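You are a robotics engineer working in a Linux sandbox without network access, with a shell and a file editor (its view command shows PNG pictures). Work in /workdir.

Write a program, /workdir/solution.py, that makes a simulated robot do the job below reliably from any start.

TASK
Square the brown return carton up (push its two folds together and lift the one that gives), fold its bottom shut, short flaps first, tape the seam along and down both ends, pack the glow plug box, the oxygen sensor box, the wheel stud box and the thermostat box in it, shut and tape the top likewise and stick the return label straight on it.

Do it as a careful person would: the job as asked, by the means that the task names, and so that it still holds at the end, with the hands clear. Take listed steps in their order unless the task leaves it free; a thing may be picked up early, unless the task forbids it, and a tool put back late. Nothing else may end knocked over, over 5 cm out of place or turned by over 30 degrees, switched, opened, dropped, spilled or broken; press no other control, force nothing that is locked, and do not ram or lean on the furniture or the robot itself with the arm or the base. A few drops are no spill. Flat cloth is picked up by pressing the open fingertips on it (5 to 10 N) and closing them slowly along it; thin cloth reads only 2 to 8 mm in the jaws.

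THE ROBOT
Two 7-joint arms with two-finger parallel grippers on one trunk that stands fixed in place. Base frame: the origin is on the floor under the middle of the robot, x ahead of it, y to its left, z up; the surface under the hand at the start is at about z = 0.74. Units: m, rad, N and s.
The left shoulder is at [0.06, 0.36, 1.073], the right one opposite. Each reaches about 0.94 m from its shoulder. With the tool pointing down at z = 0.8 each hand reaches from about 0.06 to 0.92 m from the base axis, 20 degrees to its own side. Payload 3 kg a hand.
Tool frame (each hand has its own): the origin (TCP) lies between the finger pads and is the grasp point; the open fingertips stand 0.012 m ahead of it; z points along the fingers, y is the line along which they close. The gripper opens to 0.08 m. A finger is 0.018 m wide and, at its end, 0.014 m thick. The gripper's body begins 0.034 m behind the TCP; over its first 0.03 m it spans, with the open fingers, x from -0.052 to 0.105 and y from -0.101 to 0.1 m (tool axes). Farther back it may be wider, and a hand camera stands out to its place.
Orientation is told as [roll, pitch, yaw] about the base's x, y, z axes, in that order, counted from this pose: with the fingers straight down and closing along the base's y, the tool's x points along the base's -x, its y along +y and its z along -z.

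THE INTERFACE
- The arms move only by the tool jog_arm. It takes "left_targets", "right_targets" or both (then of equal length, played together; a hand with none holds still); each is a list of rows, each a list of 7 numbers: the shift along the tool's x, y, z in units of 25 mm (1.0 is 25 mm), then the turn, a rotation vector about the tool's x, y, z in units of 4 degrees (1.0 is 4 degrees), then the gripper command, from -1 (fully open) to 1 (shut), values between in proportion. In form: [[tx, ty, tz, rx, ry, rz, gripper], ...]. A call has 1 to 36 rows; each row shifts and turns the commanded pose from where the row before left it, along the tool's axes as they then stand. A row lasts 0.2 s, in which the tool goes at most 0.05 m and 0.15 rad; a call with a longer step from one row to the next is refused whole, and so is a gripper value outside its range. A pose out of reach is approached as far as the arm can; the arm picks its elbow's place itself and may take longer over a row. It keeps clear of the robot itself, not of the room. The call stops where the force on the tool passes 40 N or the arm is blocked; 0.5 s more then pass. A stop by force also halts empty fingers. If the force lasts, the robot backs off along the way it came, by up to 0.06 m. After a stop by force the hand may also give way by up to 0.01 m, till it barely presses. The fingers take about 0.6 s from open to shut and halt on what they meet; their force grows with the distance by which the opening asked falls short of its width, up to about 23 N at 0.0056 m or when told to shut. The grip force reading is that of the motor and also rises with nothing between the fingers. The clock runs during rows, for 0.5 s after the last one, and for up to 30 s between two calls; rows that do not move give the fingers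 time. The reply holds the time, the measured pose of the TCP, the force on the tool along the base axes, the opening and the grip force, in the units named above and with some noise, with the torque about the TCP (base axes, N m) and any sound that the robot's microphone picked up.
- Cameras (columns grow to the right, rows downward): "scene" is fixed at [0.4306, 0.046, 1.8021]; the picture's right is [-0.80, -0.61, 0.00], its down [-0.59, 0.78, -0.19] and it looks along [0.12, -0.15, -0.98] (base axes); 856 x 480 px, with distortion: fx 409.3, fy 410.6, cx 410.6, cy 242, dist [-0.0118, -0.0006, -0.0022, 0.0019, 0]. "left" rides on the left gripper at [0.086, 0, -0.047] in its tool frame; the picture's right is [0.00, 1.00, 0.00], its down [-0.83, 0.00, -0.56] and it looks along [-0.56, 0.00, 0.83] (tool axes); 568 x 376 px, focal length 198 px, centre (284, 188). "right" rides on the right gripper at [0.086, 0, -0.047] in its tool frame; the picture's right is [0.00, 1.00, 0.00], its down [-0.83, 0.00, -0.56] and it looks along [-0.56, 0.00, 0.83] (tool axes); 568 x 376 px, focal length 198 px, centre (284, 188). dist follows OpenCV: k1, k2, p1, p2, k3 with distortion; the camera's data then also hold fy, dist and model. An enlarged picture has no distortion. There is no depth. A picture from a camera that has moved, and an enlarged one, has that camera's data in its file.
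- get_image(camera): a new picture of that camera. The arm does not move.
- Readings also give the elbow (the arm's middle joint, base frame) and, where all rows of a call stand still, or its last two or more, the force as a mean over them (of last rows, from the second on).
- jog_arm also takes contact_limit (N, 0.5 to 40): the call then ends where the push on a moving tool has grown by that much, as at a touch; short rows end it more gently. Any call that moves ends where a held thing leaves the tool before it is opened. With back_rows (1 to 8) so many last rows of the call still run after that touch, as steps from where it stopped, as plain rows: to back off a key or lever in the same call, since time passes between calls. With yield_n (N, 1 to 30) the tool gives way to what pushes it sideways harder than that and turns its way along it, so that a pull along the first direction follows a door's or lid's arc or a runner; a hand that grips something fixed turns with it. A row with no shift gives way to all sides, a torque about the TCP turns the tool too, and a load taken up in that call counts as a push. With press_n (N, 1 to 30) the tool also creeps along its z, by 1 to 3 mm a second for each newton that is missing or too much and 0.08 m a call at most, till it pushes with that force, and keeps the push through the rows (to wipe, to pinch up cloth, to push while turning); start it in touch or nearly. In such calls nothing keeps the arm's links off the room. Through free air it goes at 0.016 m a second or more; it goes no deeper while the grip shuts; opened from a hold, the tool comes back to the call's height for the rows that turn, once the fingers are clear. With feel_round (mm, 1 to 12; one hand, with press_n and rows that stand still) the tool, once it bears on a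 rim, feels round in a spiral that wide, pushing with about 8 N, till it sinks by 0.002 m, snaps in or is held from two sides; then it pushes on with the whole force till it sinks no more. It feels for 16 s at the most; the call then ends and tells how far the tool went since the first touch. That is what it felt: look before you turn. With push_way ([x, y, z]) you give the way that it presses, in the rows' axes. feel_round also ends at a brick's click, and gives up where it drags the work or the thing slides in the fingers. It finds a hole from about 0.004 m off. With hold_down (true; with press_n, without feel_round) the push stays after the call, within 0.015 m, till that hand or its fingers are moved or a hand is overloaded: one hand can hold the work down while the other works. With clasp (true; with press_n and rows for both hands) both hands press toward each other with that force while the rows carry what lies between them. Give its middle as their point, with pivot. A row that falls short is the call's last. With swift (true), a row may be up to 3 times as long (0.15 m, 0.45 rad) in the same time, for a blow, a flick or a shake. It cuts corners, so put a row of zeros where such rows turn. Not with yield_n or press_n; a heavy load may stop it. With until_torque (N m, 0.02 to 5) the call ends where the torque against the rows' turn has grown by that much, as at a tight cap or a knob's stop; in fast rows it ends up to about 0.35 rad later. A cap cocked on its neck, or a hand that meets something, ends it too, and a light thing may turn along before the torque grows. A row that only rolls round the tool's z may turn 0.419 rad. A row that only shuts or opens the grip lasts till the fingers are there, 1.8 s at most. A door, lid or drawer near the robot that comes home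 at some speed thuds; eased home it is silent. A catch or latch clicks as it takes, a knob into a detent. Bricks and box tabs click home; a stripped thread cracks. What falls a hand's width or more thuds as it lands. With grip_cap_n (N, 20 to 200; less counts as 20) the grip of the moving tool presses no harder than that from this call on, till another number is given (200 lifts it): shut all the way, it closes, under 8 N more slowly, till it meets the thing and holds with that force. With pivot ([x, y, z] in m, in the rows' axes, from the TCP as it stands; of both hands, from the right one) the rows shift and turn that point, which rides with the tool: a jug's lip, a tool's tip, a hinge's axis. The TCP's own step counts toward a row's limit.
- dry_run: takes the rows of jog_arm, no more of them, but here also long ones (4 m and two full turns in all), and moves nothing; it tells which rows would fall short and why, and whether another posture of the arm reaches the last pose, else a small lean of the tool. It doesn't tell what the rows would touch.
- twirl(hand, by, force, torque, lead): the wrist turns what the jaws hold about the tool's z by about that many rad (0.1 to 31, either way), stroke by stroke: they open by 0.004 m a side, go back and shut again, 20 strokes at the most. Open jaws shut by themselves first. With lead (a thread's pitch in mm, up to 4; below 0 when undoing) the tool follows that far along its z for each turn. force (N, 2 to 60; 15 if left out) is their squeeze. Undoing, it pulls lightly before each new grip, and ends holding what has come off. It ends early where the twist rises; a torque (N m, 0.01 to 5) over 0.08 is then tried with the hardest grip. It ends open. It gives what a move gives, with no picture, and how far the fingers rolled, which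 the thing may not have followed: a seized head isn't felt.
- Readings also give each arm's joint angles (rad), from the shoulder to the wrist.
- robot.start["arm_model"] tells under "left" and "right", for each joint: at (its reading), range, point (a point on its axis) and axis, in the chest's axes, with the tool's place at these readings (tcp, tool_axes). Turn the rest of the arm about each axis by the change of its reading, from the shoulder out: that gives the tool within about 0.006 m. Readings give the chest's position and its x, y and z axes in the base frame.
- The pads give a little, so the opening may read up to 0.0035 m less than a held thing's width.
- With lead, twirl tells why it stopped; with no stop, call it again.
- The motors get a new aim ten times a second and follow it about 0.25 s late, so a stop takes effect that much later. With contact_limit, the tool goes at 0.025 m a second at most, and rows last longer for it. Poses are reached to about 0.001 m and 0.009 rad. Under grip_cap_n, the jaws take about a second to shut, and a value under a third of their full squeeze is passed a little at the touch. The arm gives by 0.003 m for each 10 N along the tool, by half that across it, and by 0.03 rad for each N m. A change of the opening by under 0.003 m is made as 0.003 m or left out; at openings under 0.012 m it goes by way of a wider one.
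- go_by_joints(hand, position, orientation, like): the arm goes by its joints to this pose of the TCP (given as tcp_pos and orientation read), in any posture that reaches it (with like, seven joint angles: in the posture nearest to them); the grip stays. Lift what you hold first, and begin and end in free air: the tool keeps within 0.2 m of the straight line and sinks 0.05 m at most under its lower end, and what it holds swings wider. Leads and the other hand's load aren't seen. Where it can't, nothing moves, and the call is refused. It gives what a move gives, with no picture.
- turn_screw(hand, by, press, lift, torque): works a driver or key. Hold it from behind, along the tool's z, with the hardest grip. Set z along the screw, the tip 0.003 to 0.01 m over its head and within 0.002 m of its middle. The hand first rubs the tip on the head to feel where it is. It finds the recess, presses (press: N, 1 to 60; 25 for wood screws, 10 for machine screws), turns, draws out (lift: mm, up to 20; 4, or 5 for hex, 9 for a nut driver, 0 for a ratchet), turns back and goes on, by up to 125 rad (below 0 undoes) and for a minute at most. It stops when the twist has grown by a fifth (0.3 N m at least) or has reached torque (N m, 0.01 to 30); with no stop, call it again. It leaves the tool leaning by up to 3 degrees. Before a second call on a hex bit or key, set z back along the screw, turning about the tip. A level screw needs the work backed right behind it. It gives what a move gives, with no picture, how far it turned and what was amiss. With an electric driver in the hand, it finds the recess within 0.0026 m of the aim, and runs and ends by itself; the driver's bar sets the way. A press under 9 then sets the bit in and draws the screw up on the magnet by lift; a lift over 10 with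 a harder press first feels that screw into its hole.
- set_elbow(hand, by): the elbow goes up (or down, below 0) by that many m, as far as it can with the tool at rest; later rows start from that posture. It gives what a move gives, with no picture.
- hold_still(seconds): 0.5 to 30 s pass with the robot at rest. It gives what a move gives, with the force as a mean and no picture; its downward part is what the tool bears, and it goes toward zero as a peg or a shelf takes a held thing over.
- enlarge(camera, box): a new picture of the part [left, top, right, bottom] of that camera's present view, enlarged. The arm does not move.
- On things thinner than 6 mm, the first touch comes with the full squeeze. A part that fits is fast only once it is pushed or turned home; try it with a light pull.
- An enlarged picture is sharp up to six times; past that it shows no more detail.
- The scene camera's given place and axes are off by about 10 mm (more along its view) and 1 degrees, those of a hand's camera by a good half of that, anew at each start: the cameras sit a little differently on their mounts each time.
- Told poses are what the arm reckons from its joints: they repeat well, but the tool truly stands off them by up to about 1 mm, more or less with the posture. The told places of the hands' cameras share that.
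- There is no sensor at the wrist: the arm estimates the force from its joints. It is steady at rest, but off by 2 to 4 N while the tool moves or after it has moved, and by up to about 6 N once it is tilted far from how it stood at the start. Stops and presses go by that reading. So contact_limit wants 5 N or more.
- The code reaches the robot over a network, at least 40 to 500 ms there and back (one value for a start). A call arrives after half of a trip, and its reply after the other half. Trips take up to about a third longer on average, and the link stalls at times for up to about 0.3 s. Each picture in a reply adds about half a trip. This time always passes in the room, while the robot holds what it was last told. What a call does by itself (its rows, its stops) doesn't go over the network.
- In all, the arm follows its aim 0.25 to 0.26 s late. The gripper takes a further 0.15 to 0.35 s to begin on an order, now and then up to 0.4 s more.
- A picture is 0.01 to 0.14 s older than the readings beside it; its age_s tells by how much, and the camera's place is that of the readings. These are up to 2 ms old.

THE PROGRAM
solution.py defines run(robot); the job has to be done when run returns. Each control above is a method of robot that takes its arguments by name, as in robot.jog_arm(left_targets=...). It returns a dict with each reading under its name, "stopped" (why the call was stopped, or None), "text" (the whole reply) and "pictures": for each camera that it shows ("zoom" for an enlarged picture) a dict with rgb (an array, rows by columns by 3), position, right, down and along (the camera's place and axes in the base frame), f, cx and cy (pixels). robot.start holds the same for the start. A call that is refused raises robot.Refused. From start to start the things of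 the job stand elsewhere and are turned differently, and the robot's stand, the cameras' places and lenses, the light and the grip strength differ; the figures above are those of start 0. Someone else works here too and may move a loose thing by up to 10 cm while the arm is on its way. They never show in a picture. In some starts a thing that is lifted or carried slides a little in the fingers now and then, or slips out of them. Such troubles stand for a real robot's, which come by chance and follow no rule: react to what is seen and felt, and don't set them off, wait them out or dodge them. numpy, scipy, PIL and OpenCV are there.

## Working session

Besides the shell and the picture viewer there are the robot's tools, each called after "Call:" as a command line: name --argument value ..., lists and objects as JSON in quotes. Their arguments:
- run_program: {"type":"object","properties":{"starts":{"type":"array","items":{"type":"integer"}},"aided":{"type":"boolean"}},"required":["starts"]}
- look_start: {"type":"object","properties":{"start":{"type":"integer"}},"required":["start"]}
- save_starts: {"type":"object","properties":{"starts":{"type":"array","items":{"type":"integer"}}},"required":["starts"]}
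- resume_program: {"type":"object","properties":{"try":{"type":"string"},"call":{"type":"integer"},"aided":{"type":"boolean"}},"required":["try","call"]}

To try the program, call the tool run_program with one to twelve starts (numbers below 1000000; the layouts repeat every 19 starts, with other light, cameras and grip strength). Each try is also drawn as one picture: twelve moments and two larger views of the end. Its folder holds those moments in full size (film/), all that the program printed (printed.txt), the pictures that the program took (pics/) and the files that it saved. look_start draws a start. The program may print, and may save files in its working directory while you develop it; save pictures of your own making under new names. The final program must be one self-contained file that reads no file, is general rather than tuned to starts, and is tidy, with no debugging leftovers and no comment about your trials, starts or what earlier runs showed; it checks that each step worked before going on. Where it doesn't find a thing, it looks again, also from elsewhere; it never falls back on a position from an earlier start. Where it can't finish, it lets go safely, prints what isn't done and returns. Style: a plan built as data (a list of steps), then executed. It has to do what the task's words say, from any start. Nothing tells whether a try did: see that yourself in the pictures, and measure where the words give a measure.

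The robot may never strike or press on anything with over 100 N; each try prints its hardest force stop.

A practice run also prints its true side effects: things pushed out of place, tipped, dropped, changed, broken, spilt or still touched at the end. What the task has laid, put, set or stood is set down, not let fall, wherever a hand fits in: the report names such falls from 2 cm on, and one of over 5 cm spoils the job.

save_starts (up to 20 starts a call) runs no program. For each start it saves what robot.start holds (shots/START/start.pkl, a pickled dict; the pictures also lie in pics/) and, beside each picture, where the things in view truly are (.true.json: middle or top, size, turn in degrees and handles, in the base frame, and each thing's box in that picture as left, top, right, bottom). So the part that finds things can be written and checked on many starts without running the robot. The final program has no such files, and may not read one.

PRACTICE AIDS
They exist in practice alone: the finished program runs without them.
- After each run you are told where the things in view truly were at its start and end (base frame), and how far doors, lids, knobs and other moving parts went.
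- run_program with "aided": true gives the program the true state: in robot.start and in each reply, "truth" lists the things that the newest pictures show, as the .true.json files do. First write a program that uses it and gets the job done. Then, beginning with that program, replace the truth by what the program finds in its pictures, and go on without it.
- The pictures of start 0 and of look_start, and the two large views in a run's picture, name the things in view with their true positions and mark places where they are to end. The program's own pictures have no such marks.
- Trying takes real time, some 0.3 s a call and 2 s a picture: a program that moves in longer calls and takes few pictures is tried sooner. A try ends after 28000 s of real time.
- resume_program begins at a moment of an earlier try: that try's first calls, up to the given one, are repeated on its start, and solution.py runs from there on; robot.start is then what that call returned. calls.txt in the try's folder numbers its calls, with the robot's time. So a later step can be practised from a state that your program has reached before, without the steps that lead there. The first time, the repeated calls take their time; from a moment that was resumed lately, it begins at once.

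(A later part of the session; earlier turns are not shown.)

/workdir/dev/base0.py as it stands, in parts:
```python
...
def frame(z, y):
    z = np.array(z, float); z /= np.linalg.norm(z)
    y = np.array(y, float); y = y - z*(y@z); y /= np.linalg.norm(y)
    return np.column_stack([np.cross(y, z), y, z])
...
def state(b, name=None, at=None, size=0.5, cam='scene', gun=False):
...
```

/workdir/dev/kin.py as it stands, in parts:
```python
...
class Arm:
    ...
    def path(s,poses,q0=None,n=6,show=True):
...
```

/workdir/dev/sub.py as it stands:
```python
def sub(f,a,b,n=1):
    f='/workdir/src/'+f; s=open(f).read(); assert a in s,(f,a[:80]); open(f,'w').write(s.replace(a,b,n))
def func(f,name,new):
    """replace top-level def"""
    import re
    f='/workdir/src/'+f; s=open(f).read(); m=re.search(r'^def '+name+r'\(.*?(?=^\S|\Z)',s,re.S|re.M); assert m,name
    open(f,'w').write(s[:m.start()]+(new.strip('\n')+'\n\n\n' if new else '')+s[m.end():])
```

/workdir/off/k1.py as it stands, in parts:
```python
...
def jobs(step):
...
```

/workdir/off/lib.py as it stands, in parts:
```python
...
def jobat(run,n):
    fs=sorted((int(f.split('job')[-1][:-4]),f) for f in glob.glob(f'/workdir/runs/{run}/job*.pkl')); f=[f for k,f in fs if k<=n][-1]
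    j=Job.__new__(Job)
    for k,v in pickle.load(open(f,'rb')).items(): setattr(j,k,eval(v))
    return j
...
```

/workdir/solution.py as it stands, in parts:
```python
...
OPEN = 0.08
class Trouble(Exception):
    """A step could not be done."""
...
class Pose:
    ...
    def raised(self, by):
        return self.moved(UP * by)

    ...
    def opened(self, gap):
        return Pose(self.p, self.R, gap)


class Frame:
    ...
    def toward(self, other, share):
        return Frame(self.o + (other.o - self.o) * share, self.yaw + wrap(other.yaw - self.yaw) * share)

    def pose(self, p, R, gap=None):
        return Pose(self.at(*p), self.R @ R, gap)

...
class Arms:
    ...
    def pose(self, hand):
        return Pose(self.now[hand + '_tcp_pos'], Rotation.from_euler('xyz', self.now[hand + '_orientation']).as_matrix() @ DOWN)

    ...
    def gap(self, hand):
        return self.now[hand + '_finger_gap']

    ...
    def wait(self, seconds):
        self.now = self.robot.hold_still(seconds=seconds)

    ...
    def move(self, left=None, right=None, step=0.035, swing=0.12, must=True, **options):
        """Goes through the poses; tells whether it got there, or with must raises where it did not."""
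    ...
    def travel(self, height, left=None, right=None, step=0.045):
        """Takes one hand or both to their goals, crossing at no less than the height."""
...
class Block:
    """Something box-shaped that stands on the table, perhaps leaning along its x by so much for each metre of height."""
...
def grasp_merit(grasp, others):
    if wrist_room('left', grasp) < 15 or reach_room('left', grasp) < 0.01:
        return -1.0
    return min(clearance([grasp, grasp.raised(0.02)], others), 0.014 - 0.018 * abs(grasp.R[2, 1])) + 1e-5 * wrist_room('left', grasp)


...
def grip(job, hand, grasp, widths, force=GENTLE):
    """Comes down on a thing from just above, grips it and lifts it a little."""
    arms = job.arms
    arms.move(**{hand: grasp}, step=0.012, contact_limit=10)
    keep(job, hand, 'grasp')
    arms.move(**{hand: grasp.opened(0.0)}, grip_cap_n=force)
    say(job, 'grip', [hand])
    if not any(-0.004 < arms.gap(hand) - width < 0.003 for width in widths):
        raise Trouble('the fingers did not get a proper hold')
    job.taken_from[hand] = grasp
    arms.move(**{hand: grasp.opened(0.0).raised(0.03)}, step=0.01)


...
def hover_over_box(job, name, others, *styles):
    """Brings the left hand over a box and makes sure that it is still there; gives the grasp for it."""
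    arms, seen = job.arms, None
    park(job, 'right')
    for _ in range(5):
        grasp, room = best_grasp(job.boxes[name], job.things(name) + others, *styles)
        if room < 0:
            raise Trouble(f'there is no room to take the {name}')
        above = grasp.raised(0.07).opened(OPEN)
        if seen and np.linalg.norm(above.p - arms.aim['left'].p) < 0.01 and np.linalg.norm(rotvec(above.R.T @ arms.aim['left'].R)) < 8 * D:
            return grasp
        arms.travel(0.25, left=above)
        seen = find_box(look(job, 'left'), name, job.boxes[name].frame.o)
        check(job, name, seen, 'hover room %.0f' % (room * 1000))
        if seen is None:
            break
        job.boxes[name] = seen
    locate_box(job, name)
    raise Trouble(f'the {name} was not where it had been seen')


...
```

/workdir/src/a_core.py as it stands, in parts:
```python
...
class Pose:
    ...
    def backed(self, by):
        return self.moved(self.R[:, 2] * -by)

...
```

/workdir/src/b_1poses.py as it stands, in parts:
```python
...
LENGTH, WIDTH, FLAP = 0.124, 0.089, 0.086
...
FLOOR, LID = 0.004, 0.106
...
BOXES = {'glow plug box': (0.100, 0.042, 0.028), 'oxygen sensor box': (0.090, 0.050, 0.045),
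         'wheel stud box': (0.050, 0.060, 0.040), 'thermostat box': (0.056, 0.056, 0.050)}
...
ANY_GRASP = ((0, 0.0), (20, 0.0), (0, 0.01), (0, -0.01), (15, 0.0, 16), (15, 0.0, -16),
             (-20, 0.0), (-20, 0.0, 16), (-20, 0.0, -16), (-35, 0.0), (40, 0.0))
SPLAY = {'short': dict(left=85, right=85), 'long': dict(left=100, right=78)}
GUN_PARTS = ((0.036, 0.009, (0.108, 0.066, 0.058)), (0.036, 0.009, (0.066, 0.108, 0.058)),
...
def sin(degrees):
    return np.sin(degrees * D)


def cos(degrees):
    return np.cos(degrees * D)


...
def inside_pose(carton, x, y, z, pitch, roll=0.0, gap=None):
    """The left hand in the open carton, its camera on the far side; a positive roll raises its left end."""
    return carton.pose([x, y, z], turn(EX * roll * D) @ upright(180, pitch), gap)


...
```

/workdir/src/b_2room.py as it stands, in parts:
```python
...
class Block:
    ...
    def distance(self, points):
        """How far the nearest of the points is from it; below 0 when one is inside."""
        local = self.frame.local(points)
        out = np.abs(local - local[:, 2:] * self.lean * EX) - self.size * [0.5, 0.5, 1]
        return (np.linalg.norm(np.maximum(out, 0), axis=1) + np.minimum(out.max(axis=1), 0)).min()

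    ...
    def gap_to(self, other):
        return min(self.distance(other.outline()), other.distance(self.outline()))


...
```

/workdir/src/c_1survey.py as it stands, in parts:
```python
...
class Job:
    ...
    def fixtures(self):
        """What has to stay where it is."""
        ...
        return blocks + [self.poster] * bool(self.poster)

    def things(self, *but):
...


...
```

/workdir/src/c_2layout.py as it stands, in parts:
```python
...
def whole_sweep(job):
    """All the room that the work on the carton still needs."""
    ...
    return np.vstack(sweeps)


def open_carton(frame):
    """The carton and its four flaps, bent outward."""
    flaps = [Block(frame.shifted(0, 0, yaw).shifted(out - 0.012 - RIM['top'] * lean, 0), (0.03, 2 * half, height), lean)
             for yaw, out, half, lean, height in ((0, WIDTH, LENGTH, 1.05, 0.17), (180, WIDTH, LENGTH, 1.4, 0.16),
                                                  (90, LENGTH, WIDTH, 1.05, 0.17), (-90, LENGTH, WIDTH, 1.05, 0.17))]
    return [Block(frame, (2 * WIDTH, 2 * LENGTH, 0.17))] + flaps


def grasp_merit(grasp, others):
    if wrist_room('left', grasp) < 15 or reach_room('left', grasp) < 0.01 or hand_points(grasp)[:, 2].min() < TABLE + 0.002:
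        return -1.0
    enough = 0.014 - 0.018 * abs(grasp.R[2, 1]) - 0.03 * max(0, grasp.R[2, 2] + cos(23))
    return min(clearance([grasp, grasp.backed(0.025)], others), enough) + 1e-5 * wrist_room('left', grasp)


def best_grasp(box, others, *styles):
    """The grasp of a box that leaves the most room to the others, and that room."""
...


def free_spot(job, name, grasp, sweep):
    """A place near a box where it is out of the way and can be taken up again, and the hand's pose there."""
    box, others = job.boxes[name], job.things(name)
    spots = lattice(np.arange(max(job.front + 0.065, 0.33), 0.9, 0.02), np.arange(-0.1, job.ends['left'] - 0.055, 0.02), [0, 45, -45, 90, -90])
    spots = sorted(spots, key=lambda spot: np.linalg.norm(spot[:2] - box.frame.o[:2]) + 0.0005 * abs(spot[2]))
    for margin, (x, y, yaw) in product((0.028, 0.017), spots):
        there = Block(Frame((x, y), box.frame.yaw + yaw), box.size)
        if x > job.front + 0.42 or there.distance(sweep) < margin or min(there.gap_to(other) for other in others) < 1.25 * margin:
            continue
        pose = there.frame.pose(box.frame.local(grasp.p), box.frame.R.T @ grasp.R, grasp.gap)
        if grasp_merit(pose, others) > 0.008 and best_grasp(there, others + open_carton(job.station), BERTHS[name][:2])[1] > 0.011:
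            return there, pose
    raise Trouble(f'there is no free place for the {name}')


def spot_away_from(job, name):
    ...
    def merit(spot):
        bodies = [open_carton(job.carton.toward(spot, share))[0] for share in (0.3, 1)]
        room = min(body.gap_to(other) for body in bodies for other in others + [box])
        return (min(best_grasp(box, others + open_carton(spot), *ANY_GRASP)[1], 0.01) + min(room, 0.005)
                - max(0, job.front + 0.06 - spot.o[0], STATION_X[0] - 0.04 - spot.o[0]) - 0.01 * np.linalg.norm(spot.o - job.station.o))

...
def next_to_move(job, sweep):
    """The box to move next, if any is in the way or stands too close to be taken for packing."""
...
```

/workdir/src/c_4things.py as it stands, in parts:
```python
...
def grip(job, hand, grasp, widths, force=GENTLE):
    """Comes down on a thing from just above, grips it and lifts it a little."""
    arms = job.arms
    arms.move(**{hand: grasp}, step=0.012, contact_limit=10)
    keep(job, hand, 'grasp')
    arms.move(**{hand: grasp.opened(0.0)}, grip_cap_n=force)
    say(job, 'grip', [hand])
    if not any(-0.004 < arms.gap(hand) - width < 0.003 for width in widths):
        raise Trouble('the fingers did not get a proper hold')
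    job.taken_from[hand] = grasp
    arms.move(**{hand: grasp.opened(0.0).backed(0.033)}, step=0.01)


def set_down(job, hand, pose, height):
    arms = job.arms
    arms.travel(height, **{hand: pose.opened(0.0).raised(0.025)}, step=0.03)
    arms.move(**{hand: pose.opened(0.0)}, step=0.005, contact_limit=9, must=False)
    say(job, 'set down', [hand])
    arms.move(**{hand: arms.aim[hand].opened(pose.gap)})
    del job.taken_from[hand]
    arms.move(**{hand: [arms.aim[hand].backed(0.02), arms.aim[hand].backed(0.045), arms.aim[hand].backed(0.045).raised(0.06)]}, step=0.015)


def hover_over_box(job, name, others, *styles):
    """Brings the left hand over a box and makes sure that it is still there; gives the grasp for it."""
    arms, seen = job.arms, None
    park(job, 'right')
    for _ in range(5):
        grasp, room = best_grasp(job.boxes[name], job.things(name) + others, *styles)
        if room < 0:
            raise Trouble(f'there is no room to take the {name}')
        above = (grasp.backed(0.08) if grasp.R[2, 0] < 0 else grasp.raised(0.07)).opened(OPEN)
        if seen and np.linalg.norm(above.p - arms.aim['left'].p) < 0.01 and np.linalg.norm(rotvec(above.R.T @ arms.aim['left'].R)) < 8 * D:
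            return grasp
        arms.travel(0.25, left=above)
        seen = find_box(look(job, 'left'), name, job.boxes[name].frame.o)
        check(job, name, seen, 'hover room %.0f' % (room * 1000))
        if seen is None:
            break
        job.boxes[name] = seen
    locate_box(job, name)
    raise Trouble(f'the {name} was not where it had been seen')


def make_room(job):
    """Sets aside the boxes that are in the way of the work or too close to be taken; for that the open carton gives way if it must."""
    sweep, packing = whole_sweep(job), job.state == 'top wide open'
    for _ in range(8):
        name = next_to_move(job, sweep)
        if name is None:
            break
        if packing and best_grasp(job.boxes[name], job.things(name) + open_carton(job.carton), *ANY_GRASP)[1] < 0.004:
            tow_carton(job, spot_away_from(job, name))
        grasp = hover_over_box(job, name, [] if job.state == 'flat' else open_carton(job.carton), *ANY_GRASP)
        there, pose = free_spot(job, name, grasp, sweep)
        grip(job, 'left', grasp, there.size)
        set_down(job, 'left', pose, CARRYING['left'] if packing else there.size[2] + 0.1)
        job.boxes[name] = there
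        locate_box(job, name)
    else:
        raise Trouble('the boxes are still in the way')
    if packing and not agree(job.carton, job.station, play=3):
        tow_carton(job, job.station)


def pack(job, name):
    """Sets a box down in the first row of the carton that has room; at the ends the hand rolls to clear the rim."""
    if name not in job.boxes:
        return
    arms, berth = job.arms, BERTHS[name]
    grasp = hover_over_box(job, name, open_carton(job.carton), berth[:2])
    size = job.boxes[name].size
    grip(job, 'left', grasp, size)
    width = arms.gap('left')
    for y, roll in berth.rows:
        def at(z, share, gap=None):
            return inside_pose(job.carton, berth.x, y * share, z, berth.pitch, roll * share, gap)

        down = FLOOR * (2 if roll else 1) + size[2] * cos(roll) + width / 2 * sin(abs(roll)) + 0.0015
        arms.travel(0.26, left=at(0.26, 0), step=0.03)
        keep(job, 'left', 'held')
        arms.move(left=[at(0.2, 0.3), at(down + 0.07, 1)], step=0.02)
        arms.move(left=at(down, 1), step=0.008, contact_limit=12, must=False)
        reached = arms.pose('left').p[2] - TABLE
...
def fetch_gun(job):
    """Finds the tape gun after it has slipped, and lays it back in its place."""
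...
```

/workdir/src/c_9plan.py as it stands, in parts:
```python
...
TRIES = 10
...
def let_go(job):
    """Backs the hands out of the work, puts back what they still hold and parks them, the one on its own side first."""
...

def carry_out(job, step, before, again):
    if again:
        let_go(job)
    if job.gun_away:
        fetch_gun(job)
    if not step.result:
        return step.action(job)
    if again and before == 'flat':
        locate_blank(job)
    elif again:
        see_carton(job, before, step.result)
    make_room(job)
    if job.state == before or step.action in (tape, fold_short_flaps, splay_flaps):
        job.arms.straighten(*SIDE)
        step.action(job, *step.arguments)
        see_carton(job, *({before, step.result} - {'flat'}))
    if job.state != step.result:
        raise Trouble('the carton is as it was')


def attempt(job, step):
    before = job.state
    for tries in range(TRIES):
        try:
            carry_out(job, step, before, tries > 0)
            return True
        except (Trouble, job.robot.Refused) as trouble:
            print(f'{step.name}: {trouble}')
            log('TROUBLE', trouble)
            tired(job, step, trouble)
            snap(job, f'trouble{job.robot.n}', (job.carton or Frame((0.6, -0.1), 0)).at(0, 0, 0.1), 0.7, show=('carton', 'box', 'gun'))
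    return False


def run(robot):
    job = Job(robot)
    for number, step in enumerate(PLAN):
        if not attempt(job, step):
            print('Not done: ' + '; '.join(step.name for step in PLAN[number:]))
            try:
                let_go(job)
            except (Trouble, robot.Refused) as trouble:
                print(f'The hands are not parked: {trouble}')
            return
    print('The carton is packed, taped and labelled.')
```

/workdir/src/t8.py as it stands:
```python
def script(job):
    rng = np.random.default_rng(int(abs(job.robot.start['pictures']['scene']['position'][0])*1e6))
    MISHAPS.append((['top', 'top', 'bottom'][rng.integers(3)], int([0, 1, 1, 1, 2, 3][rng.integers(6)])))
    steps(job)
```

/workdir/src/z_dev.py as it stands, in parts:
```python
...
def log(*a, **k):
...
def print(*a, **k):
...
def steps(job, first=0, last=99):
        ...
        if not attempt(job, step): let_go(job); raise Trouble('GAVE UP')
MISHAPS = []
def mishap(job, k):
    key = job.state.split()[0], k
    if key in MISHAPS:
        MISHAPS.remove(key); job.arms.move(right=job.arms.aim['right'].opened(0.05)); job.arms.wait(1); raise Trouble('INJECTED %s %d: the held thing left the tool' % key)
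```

```bash
cd /workdir && cat > /tmp/ed.py <<'E'
exec(open('/workdir/dev/sub.py').read())
f='c_2layout.py'
func(f,'open_carton','''def open_carton(frame):
    return [Block(frame, (2 * WIDTH, 0.38, 0.17)), Block(frame, (0.32, 2 * LENGTH, 0.17))]
''')
sub(f,"[grasp, grasp.backed(0.025)]","[grasp, grasp.raised(0.02)]")
sub(f,"open_carton(job.carton.toward(spot, share))[0]","Block(job.carton.toward(spot, share), (2 * WIDTH, 2 * LENGTH, LID))")
sub('b_1poses.py',",\n             (-20, 0.0), (-20, 0.0, 16), (-20, 0.0, -16), (-35, 0.0), (40, 0.0))",", (-20, 0.0), (35, 0.0))")
sub(f,"0.03 * max(0, grasp.R[2, 2] + cos(23))","0.015 * max(0, -grasp.R[2, 0], grasp.R[2, 0] - sin(23))")
sub('c_4things.py',"above = (grasp.backed(0.08) if grasp.R[2, 0] < 0 else grasp.raised(0.07)).opened(OPEN)","above = grasp.raised(0.07).opened(OPEN)")
sub('c_4things.py',"grasp.opened(0.0).backed(0.033)","grasp.opened(0.0).raised(0.03)")
sub('c_4things.py','''    arms.move(**{hand: [arms.aim[hand].backed(0.02), arms.aim[hand].backed(0.045), arms.aim[hand].backed(0.045).raised(0.06)]}, step=0.015)''','''    away = arms.aim[hand].backed(0.035 if abs(pose.R[2, 1]) > sin(25) else 0.0)
    arms.move(**{hand: [away, away.raised(0.1)]}, step=0.025)''')
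sub('c_4things.py','''    width = arms.gap('left')
''','''    width = arms.gap('left')
    mishap(job, name)
''')
sub('c_9plan.py','''def carry_out(job, step, before, again):
    if again:
        let_go(job)
    if job.gun_away:
        fetch_gun(job)''','''def carry_out(job, step, before, failures):
    if failures:
        let_go(job)
    if job.gun_away and (failures < 4 or 'top taped' not in job.taped):
        fetch_gun(job)''')
sub('c_9plan.py',"if again and before","if failures and before")
sub('c_9plan.py',"elif again:","elif failures:")
sub('c_9plan.py',"before, tries > 0)","before, failures)")
sub('c_9plan.py',"for tries in range(TRIES)","for failures in range(TRIES)")
sub('c_9plan.py',"    print('The carton is packed, taped and labelled.')","    print('Not done: put the tape gun back' if job.gun_away else 'The carton is packed, taped and labelled.')")
s=open('/workdir/src/z_dev.py').read(); s=s[:s.index('MISHAPS = []')]+'''MISHAPS = []
def mishap(job, k, way=None):
    key = (job.state.split()[0], k); arms = job.arms
    if MISHAPS and MISHAPS[0] == key:
        MISHAPS.pop(0); rng = np.random.default_rng(job.robot.n); hand = 'right'
        if way: arms.move(right=way[:rng.integers(2, 6)], step=0.03, swing=0.14)
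        if k in BOXES:
            hand = 'left'; x, y = [(0.115, 0.165), (0.115, 0.165), (-0.1, 0.185), (0.0, 0.215)][rng.integers(4)]
            if job.carton.at(x, y)[0] < job.front + 0.06: x, y = 0, 0.215
            arms.travel(0.24, left=inside_pose(job.carton, x, y, 0.23, 20))
        arms.move(**{hand: arms.aim[hand].opened(OPEN)}); arms.wait(1); raise Trouble('INJECTED %s %s: the held thing left the tool' % key)
'''
open('/workdir/src/z_dev.py','w').write(s)
open('/workdir/src/t8.py','w').write('''def script(job):
    rng = np.random.default_rng(int(abs(job.robot.start['pictures']['scene']['position'][0])*1e6))
    MISHAPS.extend([('bottom', 0), ('top', list(BOXES)[rng.integers(4)]), ('top', int([0, 0, 1, 1, 2, 3][rng.integers(6)]))])
    steps(job)
''')
E
python3 /tmp/ed.py; time python3 off/k5.py | head -1; src/B t8.py; python3 -m pyflakes solution.py 2>&1 | head; cat off/p2.py | head -30
```

```text
Counter({'tow': 105, 'old': 104, None: 60, 'pack': 57, 'new': 14})
python3.13: No module named pyflakes
from p1 import *
rim=RIM['top']
G={}
for h in SIDE:
    G['clasp'+h[0]]=[rolled_pose(ORIGIN, MIDDLE_TO_FLAP_END, 0, clasp_pose(h, off)) for off in (0,.04)]
    G['laid'+h[0]]=[rolled_pose(ORIGIN.shifted(LAID_AHEAD, 0), WIDTH + off, 90, clasp_pose(h, off)) for off in (0,.04)]
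    for k in SPLAY:
        G['splay'+k[0]+h[0]]=[splay_pose(ORIGIN, h, k, -SPLAY[k][h])]; G['fold'+k[0]+h[0]]=[folding_pose(ORIGIN, h, k, rim, a) for a in (-60,-30,0,30)]
G['gun']=[gun_pose(ORIGIN, LENGTH + y, rim + z, 70) for y, z in ((0.006, -0.045), (0.03, -0.045), (0.07, 0))]
for s in range(19):
    try: j=mkjob(s)
    except KeyError as e: print(s,'missing',e); continue
    st=choose_station(j); o=''
    for k,P in G.items():
        pts=st.place(ORIGIN.local(np.vstack([hand_points(p) for p in P]))); d=[b.distance(pts) for b in j.fixtures()]
        if min(d)<0.02: o+=f' {k}:{np.argmin(d)}={min(d)*1000:.0f}'
    print(s,'front %.2f'%j.front,st.o[:2],'label',j.label.o[:2],'poster',j.poster and j.poster.frame.at(-0.1,0)[:2],o)
real	0m28.324s
user	0m54.716s
sys	0m0.075s
```

```bash
cd /workdir && cat > /tmp/ed.py <<'E'
exec(open('/workdir/dev/sub.py').read())
f='c_2layout.py'
sub(f,'def grasp_merit(','''def around(job, name):
    """All that may be in the way of a hand at this box."""
    return job.things(name) + ([] if job.state == 'flat' else open_carton(job.carton))


def grasp_merit(''')
sub(f,"if grasp_merit(pose, others) > 0.008","if grasp_merit(pose, around(job, name)) > 0.008")
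f='c_4things.py'
sub(f,"def hover_over_box(job, name, others, *styles)","def hover_over_box(job, name, *styles)")
sub(f,"job.things(name) + others, *styles","around(job, name), *styles")
sub(f,"job.things(name) + open_carton(job.carton), *ANY_GRASP","around(job, name), *ANY_GRASP")
sub(f,"name, [] if job.state == 'flat' else open_carton(job.carton), *ANY","name, *ANY")
sub(f,"name, open_carton(job.carton), berth[:2]","name, berth[:2]")
E
python3 /tmp/ed.py; cat > off/k7.py <<'E'
__name__='x'; exec(open('/workdir/off/k1.py').read())
for l,j in sorted(jobs(3).items()):
    sweep=whole_sweep(j); s=''
    try:
        for _ in range(8):
            name=next_to_move(j,sweep)
            if not name: break
            g,room=best_grasp(j.boxes[name],around(j,name),*ANY_GRASP); there,pose=free_spot(j,name,g,sweep)
            s+=' %s(room %.0f, pitch %.0f, by %.0f)'%(name[:4],room*1000,np.arcsin(g.R[2,0])/D,1000*np.linalg.norm(there.frame.o-j.boxes[name].frame.o)); j.boxes[name]=there
    except Trouble as e: s+=' '+str(e)
    print(l,s)
E
python3 off/k7.py; src/B t8.py
```

```text
0  ther(room 15, pitch 0, by 210) oxyg(room 15, pitch 0, by 281) glow(room 12, pitch 0, by 60)
1  oxyg(room 15, pitch 0, by 223)
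2  glow(room 15, pitch 0, by 31)
3  oxyg(room 11, pitch 14, by 68) ther(room 16, pitch 0, by 346) glow(room 12, pitch 0, by 178)
4  ther(room 15, pitch 0, by 320)
5  glow(room 15, pitch 20, by 217) ther(room 16, pitch 0, by 230) oxyg(room 10, pitch 14, by 292)
6  oxyg(room 11, pitch 35, by 226)
7  ther(room 15, pitch 0, by 265) glow(room 15, pitch 0, by 473)
8  glow(room 15, pitch 0, by 205) whee(room 15, pitch 0, by 235) ther(room 15, pitch 0, by 344)
9  ther(room 15, pitch 0, by 103)
10  whee(room 14, pitch 0, by 70) glow(room 16, pitch 0, by 64) oxyg(room 15, pitch 0, by 277)
11  glow(room 11, pitch 0, by 224)
12  glow(room 15, pitch 0, by 54) whee(room 15, pitch 20, by 186)
13  oxyg(room 15, pitch 0, by 217)
14  ther(room 15, pitch 0, by 204) glow(room -6, pitch 35, by 44)
15  ther(room 15, pitch 0, by 124) glow(room 16, pitch 0, by 272) oxyg(room 15, pitch 0, by 295)
16  ther(room 16, pitch 0, by 131) glow(room 10, pitch 0, by 9) oxyg(room 15, pitch 0, by 275)
17  oxyg(room 15, pitch 0, by 234)
18  oxyg(room 15, pitch 0, by 272) glow(room 16, pitch 0, by 182)
```

```bash
cd /workdir && grep -A14 "^== 3" runs/101_start166/log.txt | cut -c1-140; cat > /tmp/a.py <<'E'
__name__='x'; exec(open('/workdir/off/k1.py').read())
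for d in sorted(glob.glob('/workdir/runs/0[89]*_*')+glob.glob('/workdir/runs/1*_*')):
    if int(d.split('start')[1])%19!=14 or not os.path.exists(d+'/log.txt'): continue
    m=re.search(r'== 3 .*RESUME (\d+)',open(d+'/log.txt').read())
    if not m: continue
    j=jobat(os.path.basename(d),int(m.group(1))); j.gun_away=False; sweep=whole_sweep(j); print(d,j.label.o,j.label.yaw)
    for n,b in j.boxes.items(): print(' ',n,np.round(b.frame.o[:2],3).tolist(),round(b.frame.yaw),'sweep %.3f'%b.distance(sweep),'any %.3f'%best_grasp(b,j.things(n),*ANY_GRASP)[1],'fix %.3f'%best_grasp(b,j.fixtures(),*ANY_GRASP)[1],[round(b.gap_to(o),3) for o in j.boxes.values()])
E
python3 /tmp/a.py
```

```text
== 3 square the carton up RESUME 47 t=32.6
#55 t=49 grip | l e=[0,0,0] F=[2,2,-2] g=55.0/19 @@ [0.6, 0.4, -0.2, 2.4, 0.2, 0.3, -1.4]
#58   !jog_arm stopped in row 4 (left hand): the held thing left the tool
TROUBLE a move was cut short: stopped in row 4 (left hand): the held thing left the tool; the commanded pose is now the measured one
#60   S trouble58 carton=[567,-111,742]/-81/0 glow=[603,120,754]/-102/0 thermostat=[512,180,765]/179/0
#84 t=88 grip | l e=[0,1,0] F=[-1,0,0] g=55.0/18 @@ [0.4, 0.4, 0.0, 2.4, -0.0, 0.3, -1.2]
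#88 t=95 set down | l e=[0,1,0] F=[1,-1,-1] g=55.0/18 @@ [0.1, 0.3, -0.1, 2.7, 0.1, 0.2, -1.7]
#100 t=113 grip | l e=[1,0,0] F=[1,1,1] g=44.9/18 @@ [0.3, 0.6, 0.1, 2.1, -1.0, 0.4, -0.4]
#104   !jog_arm stopped in row 6 (left hand): F changed by as much as was asked
#104 t=122 set down | l e=[0,0,0] F=[-1,1,1] g=42.9/19 @@ [0.3, 0.7, 0.1, 1.9, -0.3, 0.9, 0.5]
#120 t=140 press [0.011 0.008] | l e=[-1,0,5] F=[-3,3,10] g=0.0 | r e=[0,-1,4] F=[-2,0,10] g=0.0 @@ [0.5, 0.9, 0.2, 1.6, -0.3, 0.7, -0.5] [0
[10  1 -6 -2][ 7  2 -5 -1][ 6 -2 -3 -2][ 3  0 -3  1][ 4  0 -3  0][ 8  2 -7  1][12  8 -7 -1][ 9  7 -7  3][ 6  2 -4  0]#146 t=183 hook0.002 | 
#148 t=188 over | r e=[-1,0,-1] F=[-1,1,1] g=0.0 @@ [0.5, 0.3, -0.2, 2.3, -0.5, 0.7, -0.9]
#154   tube: [-30.  27.] -0 skew 1 err [45. -2.] -0.0 | lw=87 fits ['*0.975']
== 4 stand it bottom up RESUME 157 t=207.1
/workdir/runs/088_start71 [0.74 0.14 0.74] -10.274042723760488
  glow plug box [0.604, 0.12] 78 sweep -0.010 any -0.006 fix -0.006 [np.float64(-0.0), np.float64(0.113), np.float64(0.087), np.float64(0.049)]
  oxygen sensor box [0.524, 0.292] 31 sweep 0.065 any 0.015 fix 0.015 [np.float64(0.113), np.float64(-0.0), np.float64(0.042), np.float64(0.036)]
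  wheel stud box [0.646, 0.279] 262 sweep 0.120 any 0.015 fix 0.015 [np.float64(0.087), np.float64(0.042), np.float64(-0.0), np.float64(0.087)]
  thermostat box [0.512, 0.182] 88 sweep 0.010 any 0.015 fix 0.015 [np.float64(0.049), np.float64(0.036), np.float64(0.087), np.float64(-0.0)]
/workdir/runs/092_start90 [0.74 0.14 0.74] -10.308141840504959
  glow plug box [0.603, 0.121] 78 sweep -0.009 any -0.006 fix -0.006 [np.float64(-0.0), np.float64(0.112), np.float64(0.087), np.float64(0.048)]
  oxygen sensor box [0.523, 0.292] 32 sweep 0.065 any 0.015 fix 0.015 [np.float64(0.112), np.float64(-0.0), np.float64(0.043), np.float64(0.037)]
  wheel stud box [0.646, 0.28] 263 sweep 0.120 any 0.015 fix 0.015 [np.float64(0.087), np.float64(0.043), np.float64(-0.0), np.float64(0.087)]
  thermostat box [0.512, 0.183] 89 sweep 0.010 any 0.015 fix 0.015 [np.float64(0.048), np.float64(0.037), np.float64(0.087), np.float64(-0.0)]
/workdir/runs/101_start166 [0.74 0.14 0.74] -10.286848078182118
  glow plug box [0.603, 0.12] 78 sweep -0.010 any -0.006 fix -0.006 [np.float64(-0.0), np.float64(0.112), np.float64(0.087), np.float64(0.048)]
  oxygen sensor box [0.523, 0.291] 32 sweep 0.064 any 0.015 fix 0.015 [np.float64(0.112), np.float64(-0.0), np.float64(0.043), np.float64(0.036)]
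  wheel stud box [0.645, 0.279] 262 sweep 0.119 any 0.015 fix 0.015 [np.float64(0.087), np.float64(0.043), np.float64(-0.0), np.float64(0.087)]
  thermostat box [0.512, 0.182] 89 sweep 0.010 any 0.015 fix 0.015 [np.float64(0.048), np.float64(0.036), np.float64(0.087), np.float64(-0.0)]
```

```bash
cd /workdir && sed -i 's/hand_points(grasp)\[:, 2\].min() < TABLE + 0.002/hand_points(grasp)[:, 2].min() < TABLE/' src/c_2layout.py && python3 /tmp/a.py | grep glow | cut -c1-80; python3 off/k7.py | sed -n '7p;15p'; src/B t8.py
```

```text
  glow plug box [0.604, 0.12] 78 sweep -0.010 any 0.001 fix 0.010 [np.float64(-0
  glow plug box [0.603, 0.121] 78 sweep -0.009 any 0.000 fix 0.010 [np.float64(-
  glow plug box [0.603, 0.12] 78 sweep -0.010 any -0.000 fix 0.010 [np.float64(-
6  oxyg(room 11, pitch 35, by 226)
14  ther(room 15, pitch 0, by 204) glow(room 10, pitch 14, by 44)
```

Call:
run_program --starts '[197,198,199,200,201,202,203,204,208,210,211,215]' --aided true

```text
start 197: the program ran to its end; ended at 1594 s after 871 calls; force stops 4, the hardest at 71 N; side effects: pr gun is still touched; picture: runs/102_start197/film.png
truly, at the start (base frame, m): brown return carton middle [0.631, -0.091, 0.742], turned -91.0 degrees; glow plug box middle [0.407, -0.154, 0.754], turned 36.0 degrees; brown return carton inside top [0.586, -0.09, 0.828], turned -91.0 degrees; oxygen sensor box middle [0.484, 0.095, 0.762], turned -94.0 degrees; wheel stud box middle [0.397, 0.2, 0.76], turned -68.0 degrees; thermostat box middle [0.423, -0.03, 0.765], turned -48.0 degrees; return label middle [0.632, 0.117, 0.815], turned -69.0 degrees; brown return carton back wall middle [0.627, -0.261, 0.752], turned to 178.0 degrees (shut 90.0, open 0.0); brown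 return carton back bottom flap middle [0.533, -0.259, 0.752], turned to 0.0 degrees (shut 90.0, open 0.0); brown return carton back top flap middle [0.721, -0.263, 0.752], turned to 0.0 degrees (shut 90.0, open 0.0); label feeder middle [0.656, 0.126, 0.777], turned -69.0 degrees; brown return carton front bottom flap middle [0.537, -0.089, 0.742], turned to 0.0 degrees (shut 90.0, open 0.0); brown return carton left wall middle [0.632, -0.056, 0.749], turned to 2.0 degrees (shut 90.0, open 0.0); brown return carton left bottom flap middle [0.542, -0.054, 0.749], turned to 0.0 degrees (shut 90.0, open 0.0); brown return carton front top flap middle [0.725, -0.093, 0.742], turned to 0.0 degrees (shut 90.0, open 0.0); brown return carton left top flap middle [0.722, -0.058, 0.749], turned to 0.0 degrees (shut 90.0, open 0.0)
truly, at the end (base frame, m): brown return carton middle [0.677, -0.534, 0.792], turned -86.0 degrees; glow plug box middle [0.592, -0.465, 0.761], turned 4.0 degrees; oxygen sensor box middle [0.588, -0.618, 0.77], turned -174.0 degrees; wheel stud box middle [0.568, -0.54, 0.763], turned -175.0 degrees; thermostat box middle [0.639, -0.538, 0.768], turned -176.0 degrees; return label middle [0.632, 0.12, 0.815], turned -72.0 degrees; brown return carton right top flap middle [0.594, -0.621, 0.839], turned to 90.0 degrees (shut 90.0, open 0.0); brown return carton back top flap middle [0.547, -0.549, 0.843], turned to 90.3 degrees (shut 90.0, open 0.0); brown return carton right wall middle [0.598, -0.664, 0.792], turned to 87.8 degrees (shut 90.0, open 0.0); brown return carton front top flap middle [0.634, -0.537, 0.843], turned to 90.3 degrees (shut 90.0, open 0.0); red tape gun middle [0.654, -0.599, 0.877], turned 5.0 degrees; brown return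 carton right bottom flap middle [0.594, -0.621, 0.745], turned to 89.7 degrees (shut 90.0, open 0.0); brown return carton back wall middle [0.504, -0.551, 0.792], turned to 92.2 degrees (shut 90.0, open 0.0); brown return carton back bottom flap middle [0.547, -0.549, 0.742], turned to 90.0 degrees (shut 90.0, open 0.0); brown return carton front bottom flap middle [0.634, -0.537, 0.742], turned to 90.0 degrees (shut 90.0, open 0.0); brown return carton left top flap middle [0.587, -0.464, 0.839], turned to 90.0 degrees (shut 90.0, open 0.0)
truly, parts that move: brown return carton back wall turns from 90 (shut) to 0 (open) degrees: 178 at the start, 45.2 to 178 on the way, 92.2 at the end; brown return carton back bottom flap turns from 90 (shut) to 0 (open) degrees: 0 at the start, 0 to 90.3 on the way, 90 at the end; brown return carton back top flap turns from 90 (shut) to 0 (open) degrees: 0 at the start, -95 to 90.3 on the way, 90.3 at the end; brown return carton front bottom flap turns from 90 (shut) to 0 (open) degrees: 0 at the start, 0 to 90.3 on the way, 90 at the end; brown return carton left wall turns from 90 (shut) to 0 (open) degrees: 2 at the start, 2 to 134.8 on the way, 87.8 at the end; brown return carton left bottom flap turns from 90 (shut) to 0 (open) degrees: 0 at the start, -1.5 to 145.4 on the way, 89.7 at the end; brown return carton front top flap turns from 90 (shut) to 0 (open) degrees: 0 at the start, -75.1 to 90.3 on the way, 90.3 at the end; brown return carton left top flap turns from 90 (shut) to 0 (open) degrees: 0 at the start, -82.1 to 99.9 on the way, 90 at the end

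start 198: the program ran to its end; ended at 1763 s after 1112 calls; force stops 0; side effects: none; picture: runs/102_start198/film.png
truly, at the start (base frame, m): brown return carton middle [0.742, -0.166, 0.742], turned -93.0 degrees; glow plug box middle [0.603, 0.112, 0.754], turned -115.0 degrees; brown return carton inside top [0.698, -0.164, 0.828], turned -93.0 degrees; oxygen sensor box middle [0.635, 0.235, 0.762], turned -16.0 degrees; wheel stud box middle [0.738, 0.109, 0.76], turned 43.0 degrees; thermostat box middle [0.726, 0.011, 0.765], turned -116.0 degrees; return label middle [0.874, 0.045, 0.815], turned -105.0 degrees; brown return carton back bottom flap middle [0.64, -0.331, 0.752], turned to 0.0 degrees (shut 90.0, open 0.0); brown return carton front bottom flap middle [0.649, -0.161, 0.742], turned to 0.0 degrees (shut 90.0, open 0.0); brown return carton left bottom flap middle [0.654, -0.126, 0.749], turned to 0.0 degrees (shut 90.0, open 0.0); brown return carton back wall middle [0.734, -0.336, 0.752], turned to 178.0 degrees (shut 90.0, open 0.0); brown return carton left wall middle [0.744, -0.131, 0.749], turned to 2.0 degrees (shut 90.0, open 0.0); brown return carton back top flap middle [0.827, -0.341, 0.752], turned to 0.0 degrees (shut 90.0, open 0.0); brown return carton front top flap middle [0.836, -0.171, 0.742], turned to 0.0 degrees (shut 90.0, open 0.0); brown return carton left top flap middle [0.834, -0.136, 0.749], turned to 0.0 degrees (shut 90.0, open 0.0); red tape gun middle [0.757, -0.531, 0.769], turned 12.0 degrees
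truly, at the end (base frame, m): brown return carton middle [0.735, -0.142, 0.792], turned -85.0 degrees; return label middle [0.608, -0.15, 0.845], turned -175.0 degrees
truly, parts that move: brown return carton back bottom flap turns from 90 (shut) to 0 (open) degrees: 0 at the start, 0 to 90.3 on the way, 90 at the end; brown return carton front bottom flap turns from 90 (shut) to 0 (open) degrees: 0 at the start, 0 to 90.3 on the way, 90 at the end; brown return carton left bottom flap turns from 90 (shut) to 0 (open) degrees: 0 at the start, -0.9 to 146 on the way, 89.7 at the end; brown return carton back wall turns from 90 (shut) to 0 (open) degrees: 178 at the start, 46 to 178 on the way, 92.2 at the end; brown return carton left wall turns from 90 (shut) to 0 (open) degrees: 2 at the start, 2 to 134 on the way, 87.8 at the end; brown return carton back top flap turns from 90 (shut) to 0 (open) degrees: 0 at the start, -95.4 to 90.3 on the way, 90.2 at the end; brown return carton front top flap turns from 90 (shut) to 0 (open) degrees: 0 at the start, -75.3 to 90.3 on the way, 90.2 at the end; brown return carton left top flap turns from 90 (shut) to 0 (open) degrees: 0 at the start, -83.9 to 102.1 on the way, 89.9 at the end

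start 199: the program ran to its end; ended at 2255 s after 1415 calls; force stops 0; side effects: none; picture: runs/102_start199/film.png
truly, at the start (base frame, m): brown return carton middle [0.6, -0.115, 0.742], turned -90.0 degrees; glow plug box middle [0.446, 0.271, 0.754], turned -112.0 degrees; brown return carton inside top [0.555, -0.115, 0.828], turned -90.0 degrees; oxygen sensor box middle [0.683, 0.274, 0.762], turned 120.0 degrees; wheel stud box middle [0.542, 0.318, 0.76], turned -87.0 degrees; thermostat box middle [0.564, 0.074, 0.765], turned -117.0 degrees; return label middle [0.705, 0.145, 0.815], turned -90.0 degrees; label feeder middle [0.731, 0.145, 0.777], turned -90.0 degrees; brown return carton back wall middle [0.6, -0.285, 0.752], turned to 178.0 degrees (shut 90.0, open 0.0); brown return carton back bottom flap middle [0.506, -0.285, 0.752], turned to 0.0 degrees (shut 90.0, open 0.0); brown return carton back top flap middle [0.694, -0.285, 0.752], turned to 0.0 degrees (shut 90.0, open 0.0); brown return carton front bottom flap middle [0.506, -0.115, 0.742], turned to 0.0 degrees (shut 90.0, open 0.0); brown return carton left wall middle [0.6, -0.08, 0.749], turned to 2.0 degrees (shut 90.0, open 0.0); brown return carton front top flap middle [0.694, -0.115, 0.742], turned to 0.0 degrees (shut 90.0, open 0.0); brown return carton left bottom flap middle [0.51, -0.08, 0.749], turned to 0.0 degrees (shut 90.0, open 0.0); brown return carton left top flap middle [0.69, -0.08, 0.749], turned to 0.0 degrees (shut 90.0, open 0.0)
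truly, at the end (base frame, m): brown return carton middle [0.644, -0.195, 0.792], turned -86.0 degrees; glow plug box middle [0.558, -0.127, 0.761], turned 5.0 degrees; brown return carton inside top [0.558, -0.201, 0.748], turned -86.0 degrees; oxygen sensor box middle [0.562, -0.278, 0.77], turned 5.0 degrees; wheel stud box middle [0.534, -0.203, 0.763], turned -175.0 degrees; thermostat box middle [0.602, -0.198, 0.768], turned -176.0 degrees; return label middle [0.705, 0.145, 0.815], turned -90.0 degrees; red tape gun middle [0.617, -0.537, 0.769], turned 6.0 degrees; brown return carton right wall middle [0.567, -0.326, 0.792], turned to 87.8 degrees (shut 90.0, open 0.0); brown return carton right top flap middle [0.562, -0.283, 0.84], turned to 88.9 degrees (shut 90.0, open 0.0); brown return carton right bottom flap middle [0.562, -0.283, 0.745], turned to 89.7 degrees (shut 90.0, open 0.0); brown return carton back top flap middle [0.505, -0.211, 0.87], turned to 51.1 degrees (shut 90.0, open 0.0); brown return carton front top flap middle [0.61, -0.197, 0.869], turned to 53.0 degrees (shut 90.0, open 0.0); brown return carton back wall middle [0.472, -0.214, 0.792], turned to 92.2 degrees (shut 90.0, open 0.0); brown return carton back bottom flap middle [0.515, -0.211, 0.742], turned to 90.0 degrees (shut 90.0, open 0.0); brown return carton front bottom flap middle [0.601, -0.198, 0.742], turned to 90.0 degrees (shut 90.0, open 0.0)
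truly, parts that move: brown return carton back wall turns from 90 (shut) to 0 (open) degrees: 178 at the start, 45.8 to 178 on the way, 92.2 at the end; brown return carton back bottom flap turns from 90 (shut) to 0 (open) degrees: 0 at the start, 0 to 90.3 on the way, 90 at the end; brown return carton back top flap turns from 90 (shut) to 0 (open) degrees: 0 at the start, -95.6 to 90.3 on the way, 51.1 at the end; brown return carton front bottom flap turns from 90 (shut) to 0 (open) degrees: 0 at the start, 0 to 90.3 on the way, 90 at the end; brown return carton left wall turns from 90 (shut) to 0 (open) degrees: 2 at the start, 2 to 134.2 on the way, 87.8 at the end; brown return carton front top flap turns from 90 (shut) to 0 (open) degrees: 0 at the start, -76.8 to 90.3 on the way, 53 at the end; brown return carton left bottom flap turns from 90 (shut) to 0 (open) degrees: 0 at the start, -1.5 to 148 on the way, 89.7 at the end; brown return carton left top flap turns from 90 (shut) to 0 (open) degrees: 0 at the start, -84.5 to 102.6 on the way, 90 at the end

start 200: the program ran to its end; ended at 1133 s after 690 calls; force stops 0; side effects: pr glow was dropped, not set down; picture: runs/102_start200/film.png
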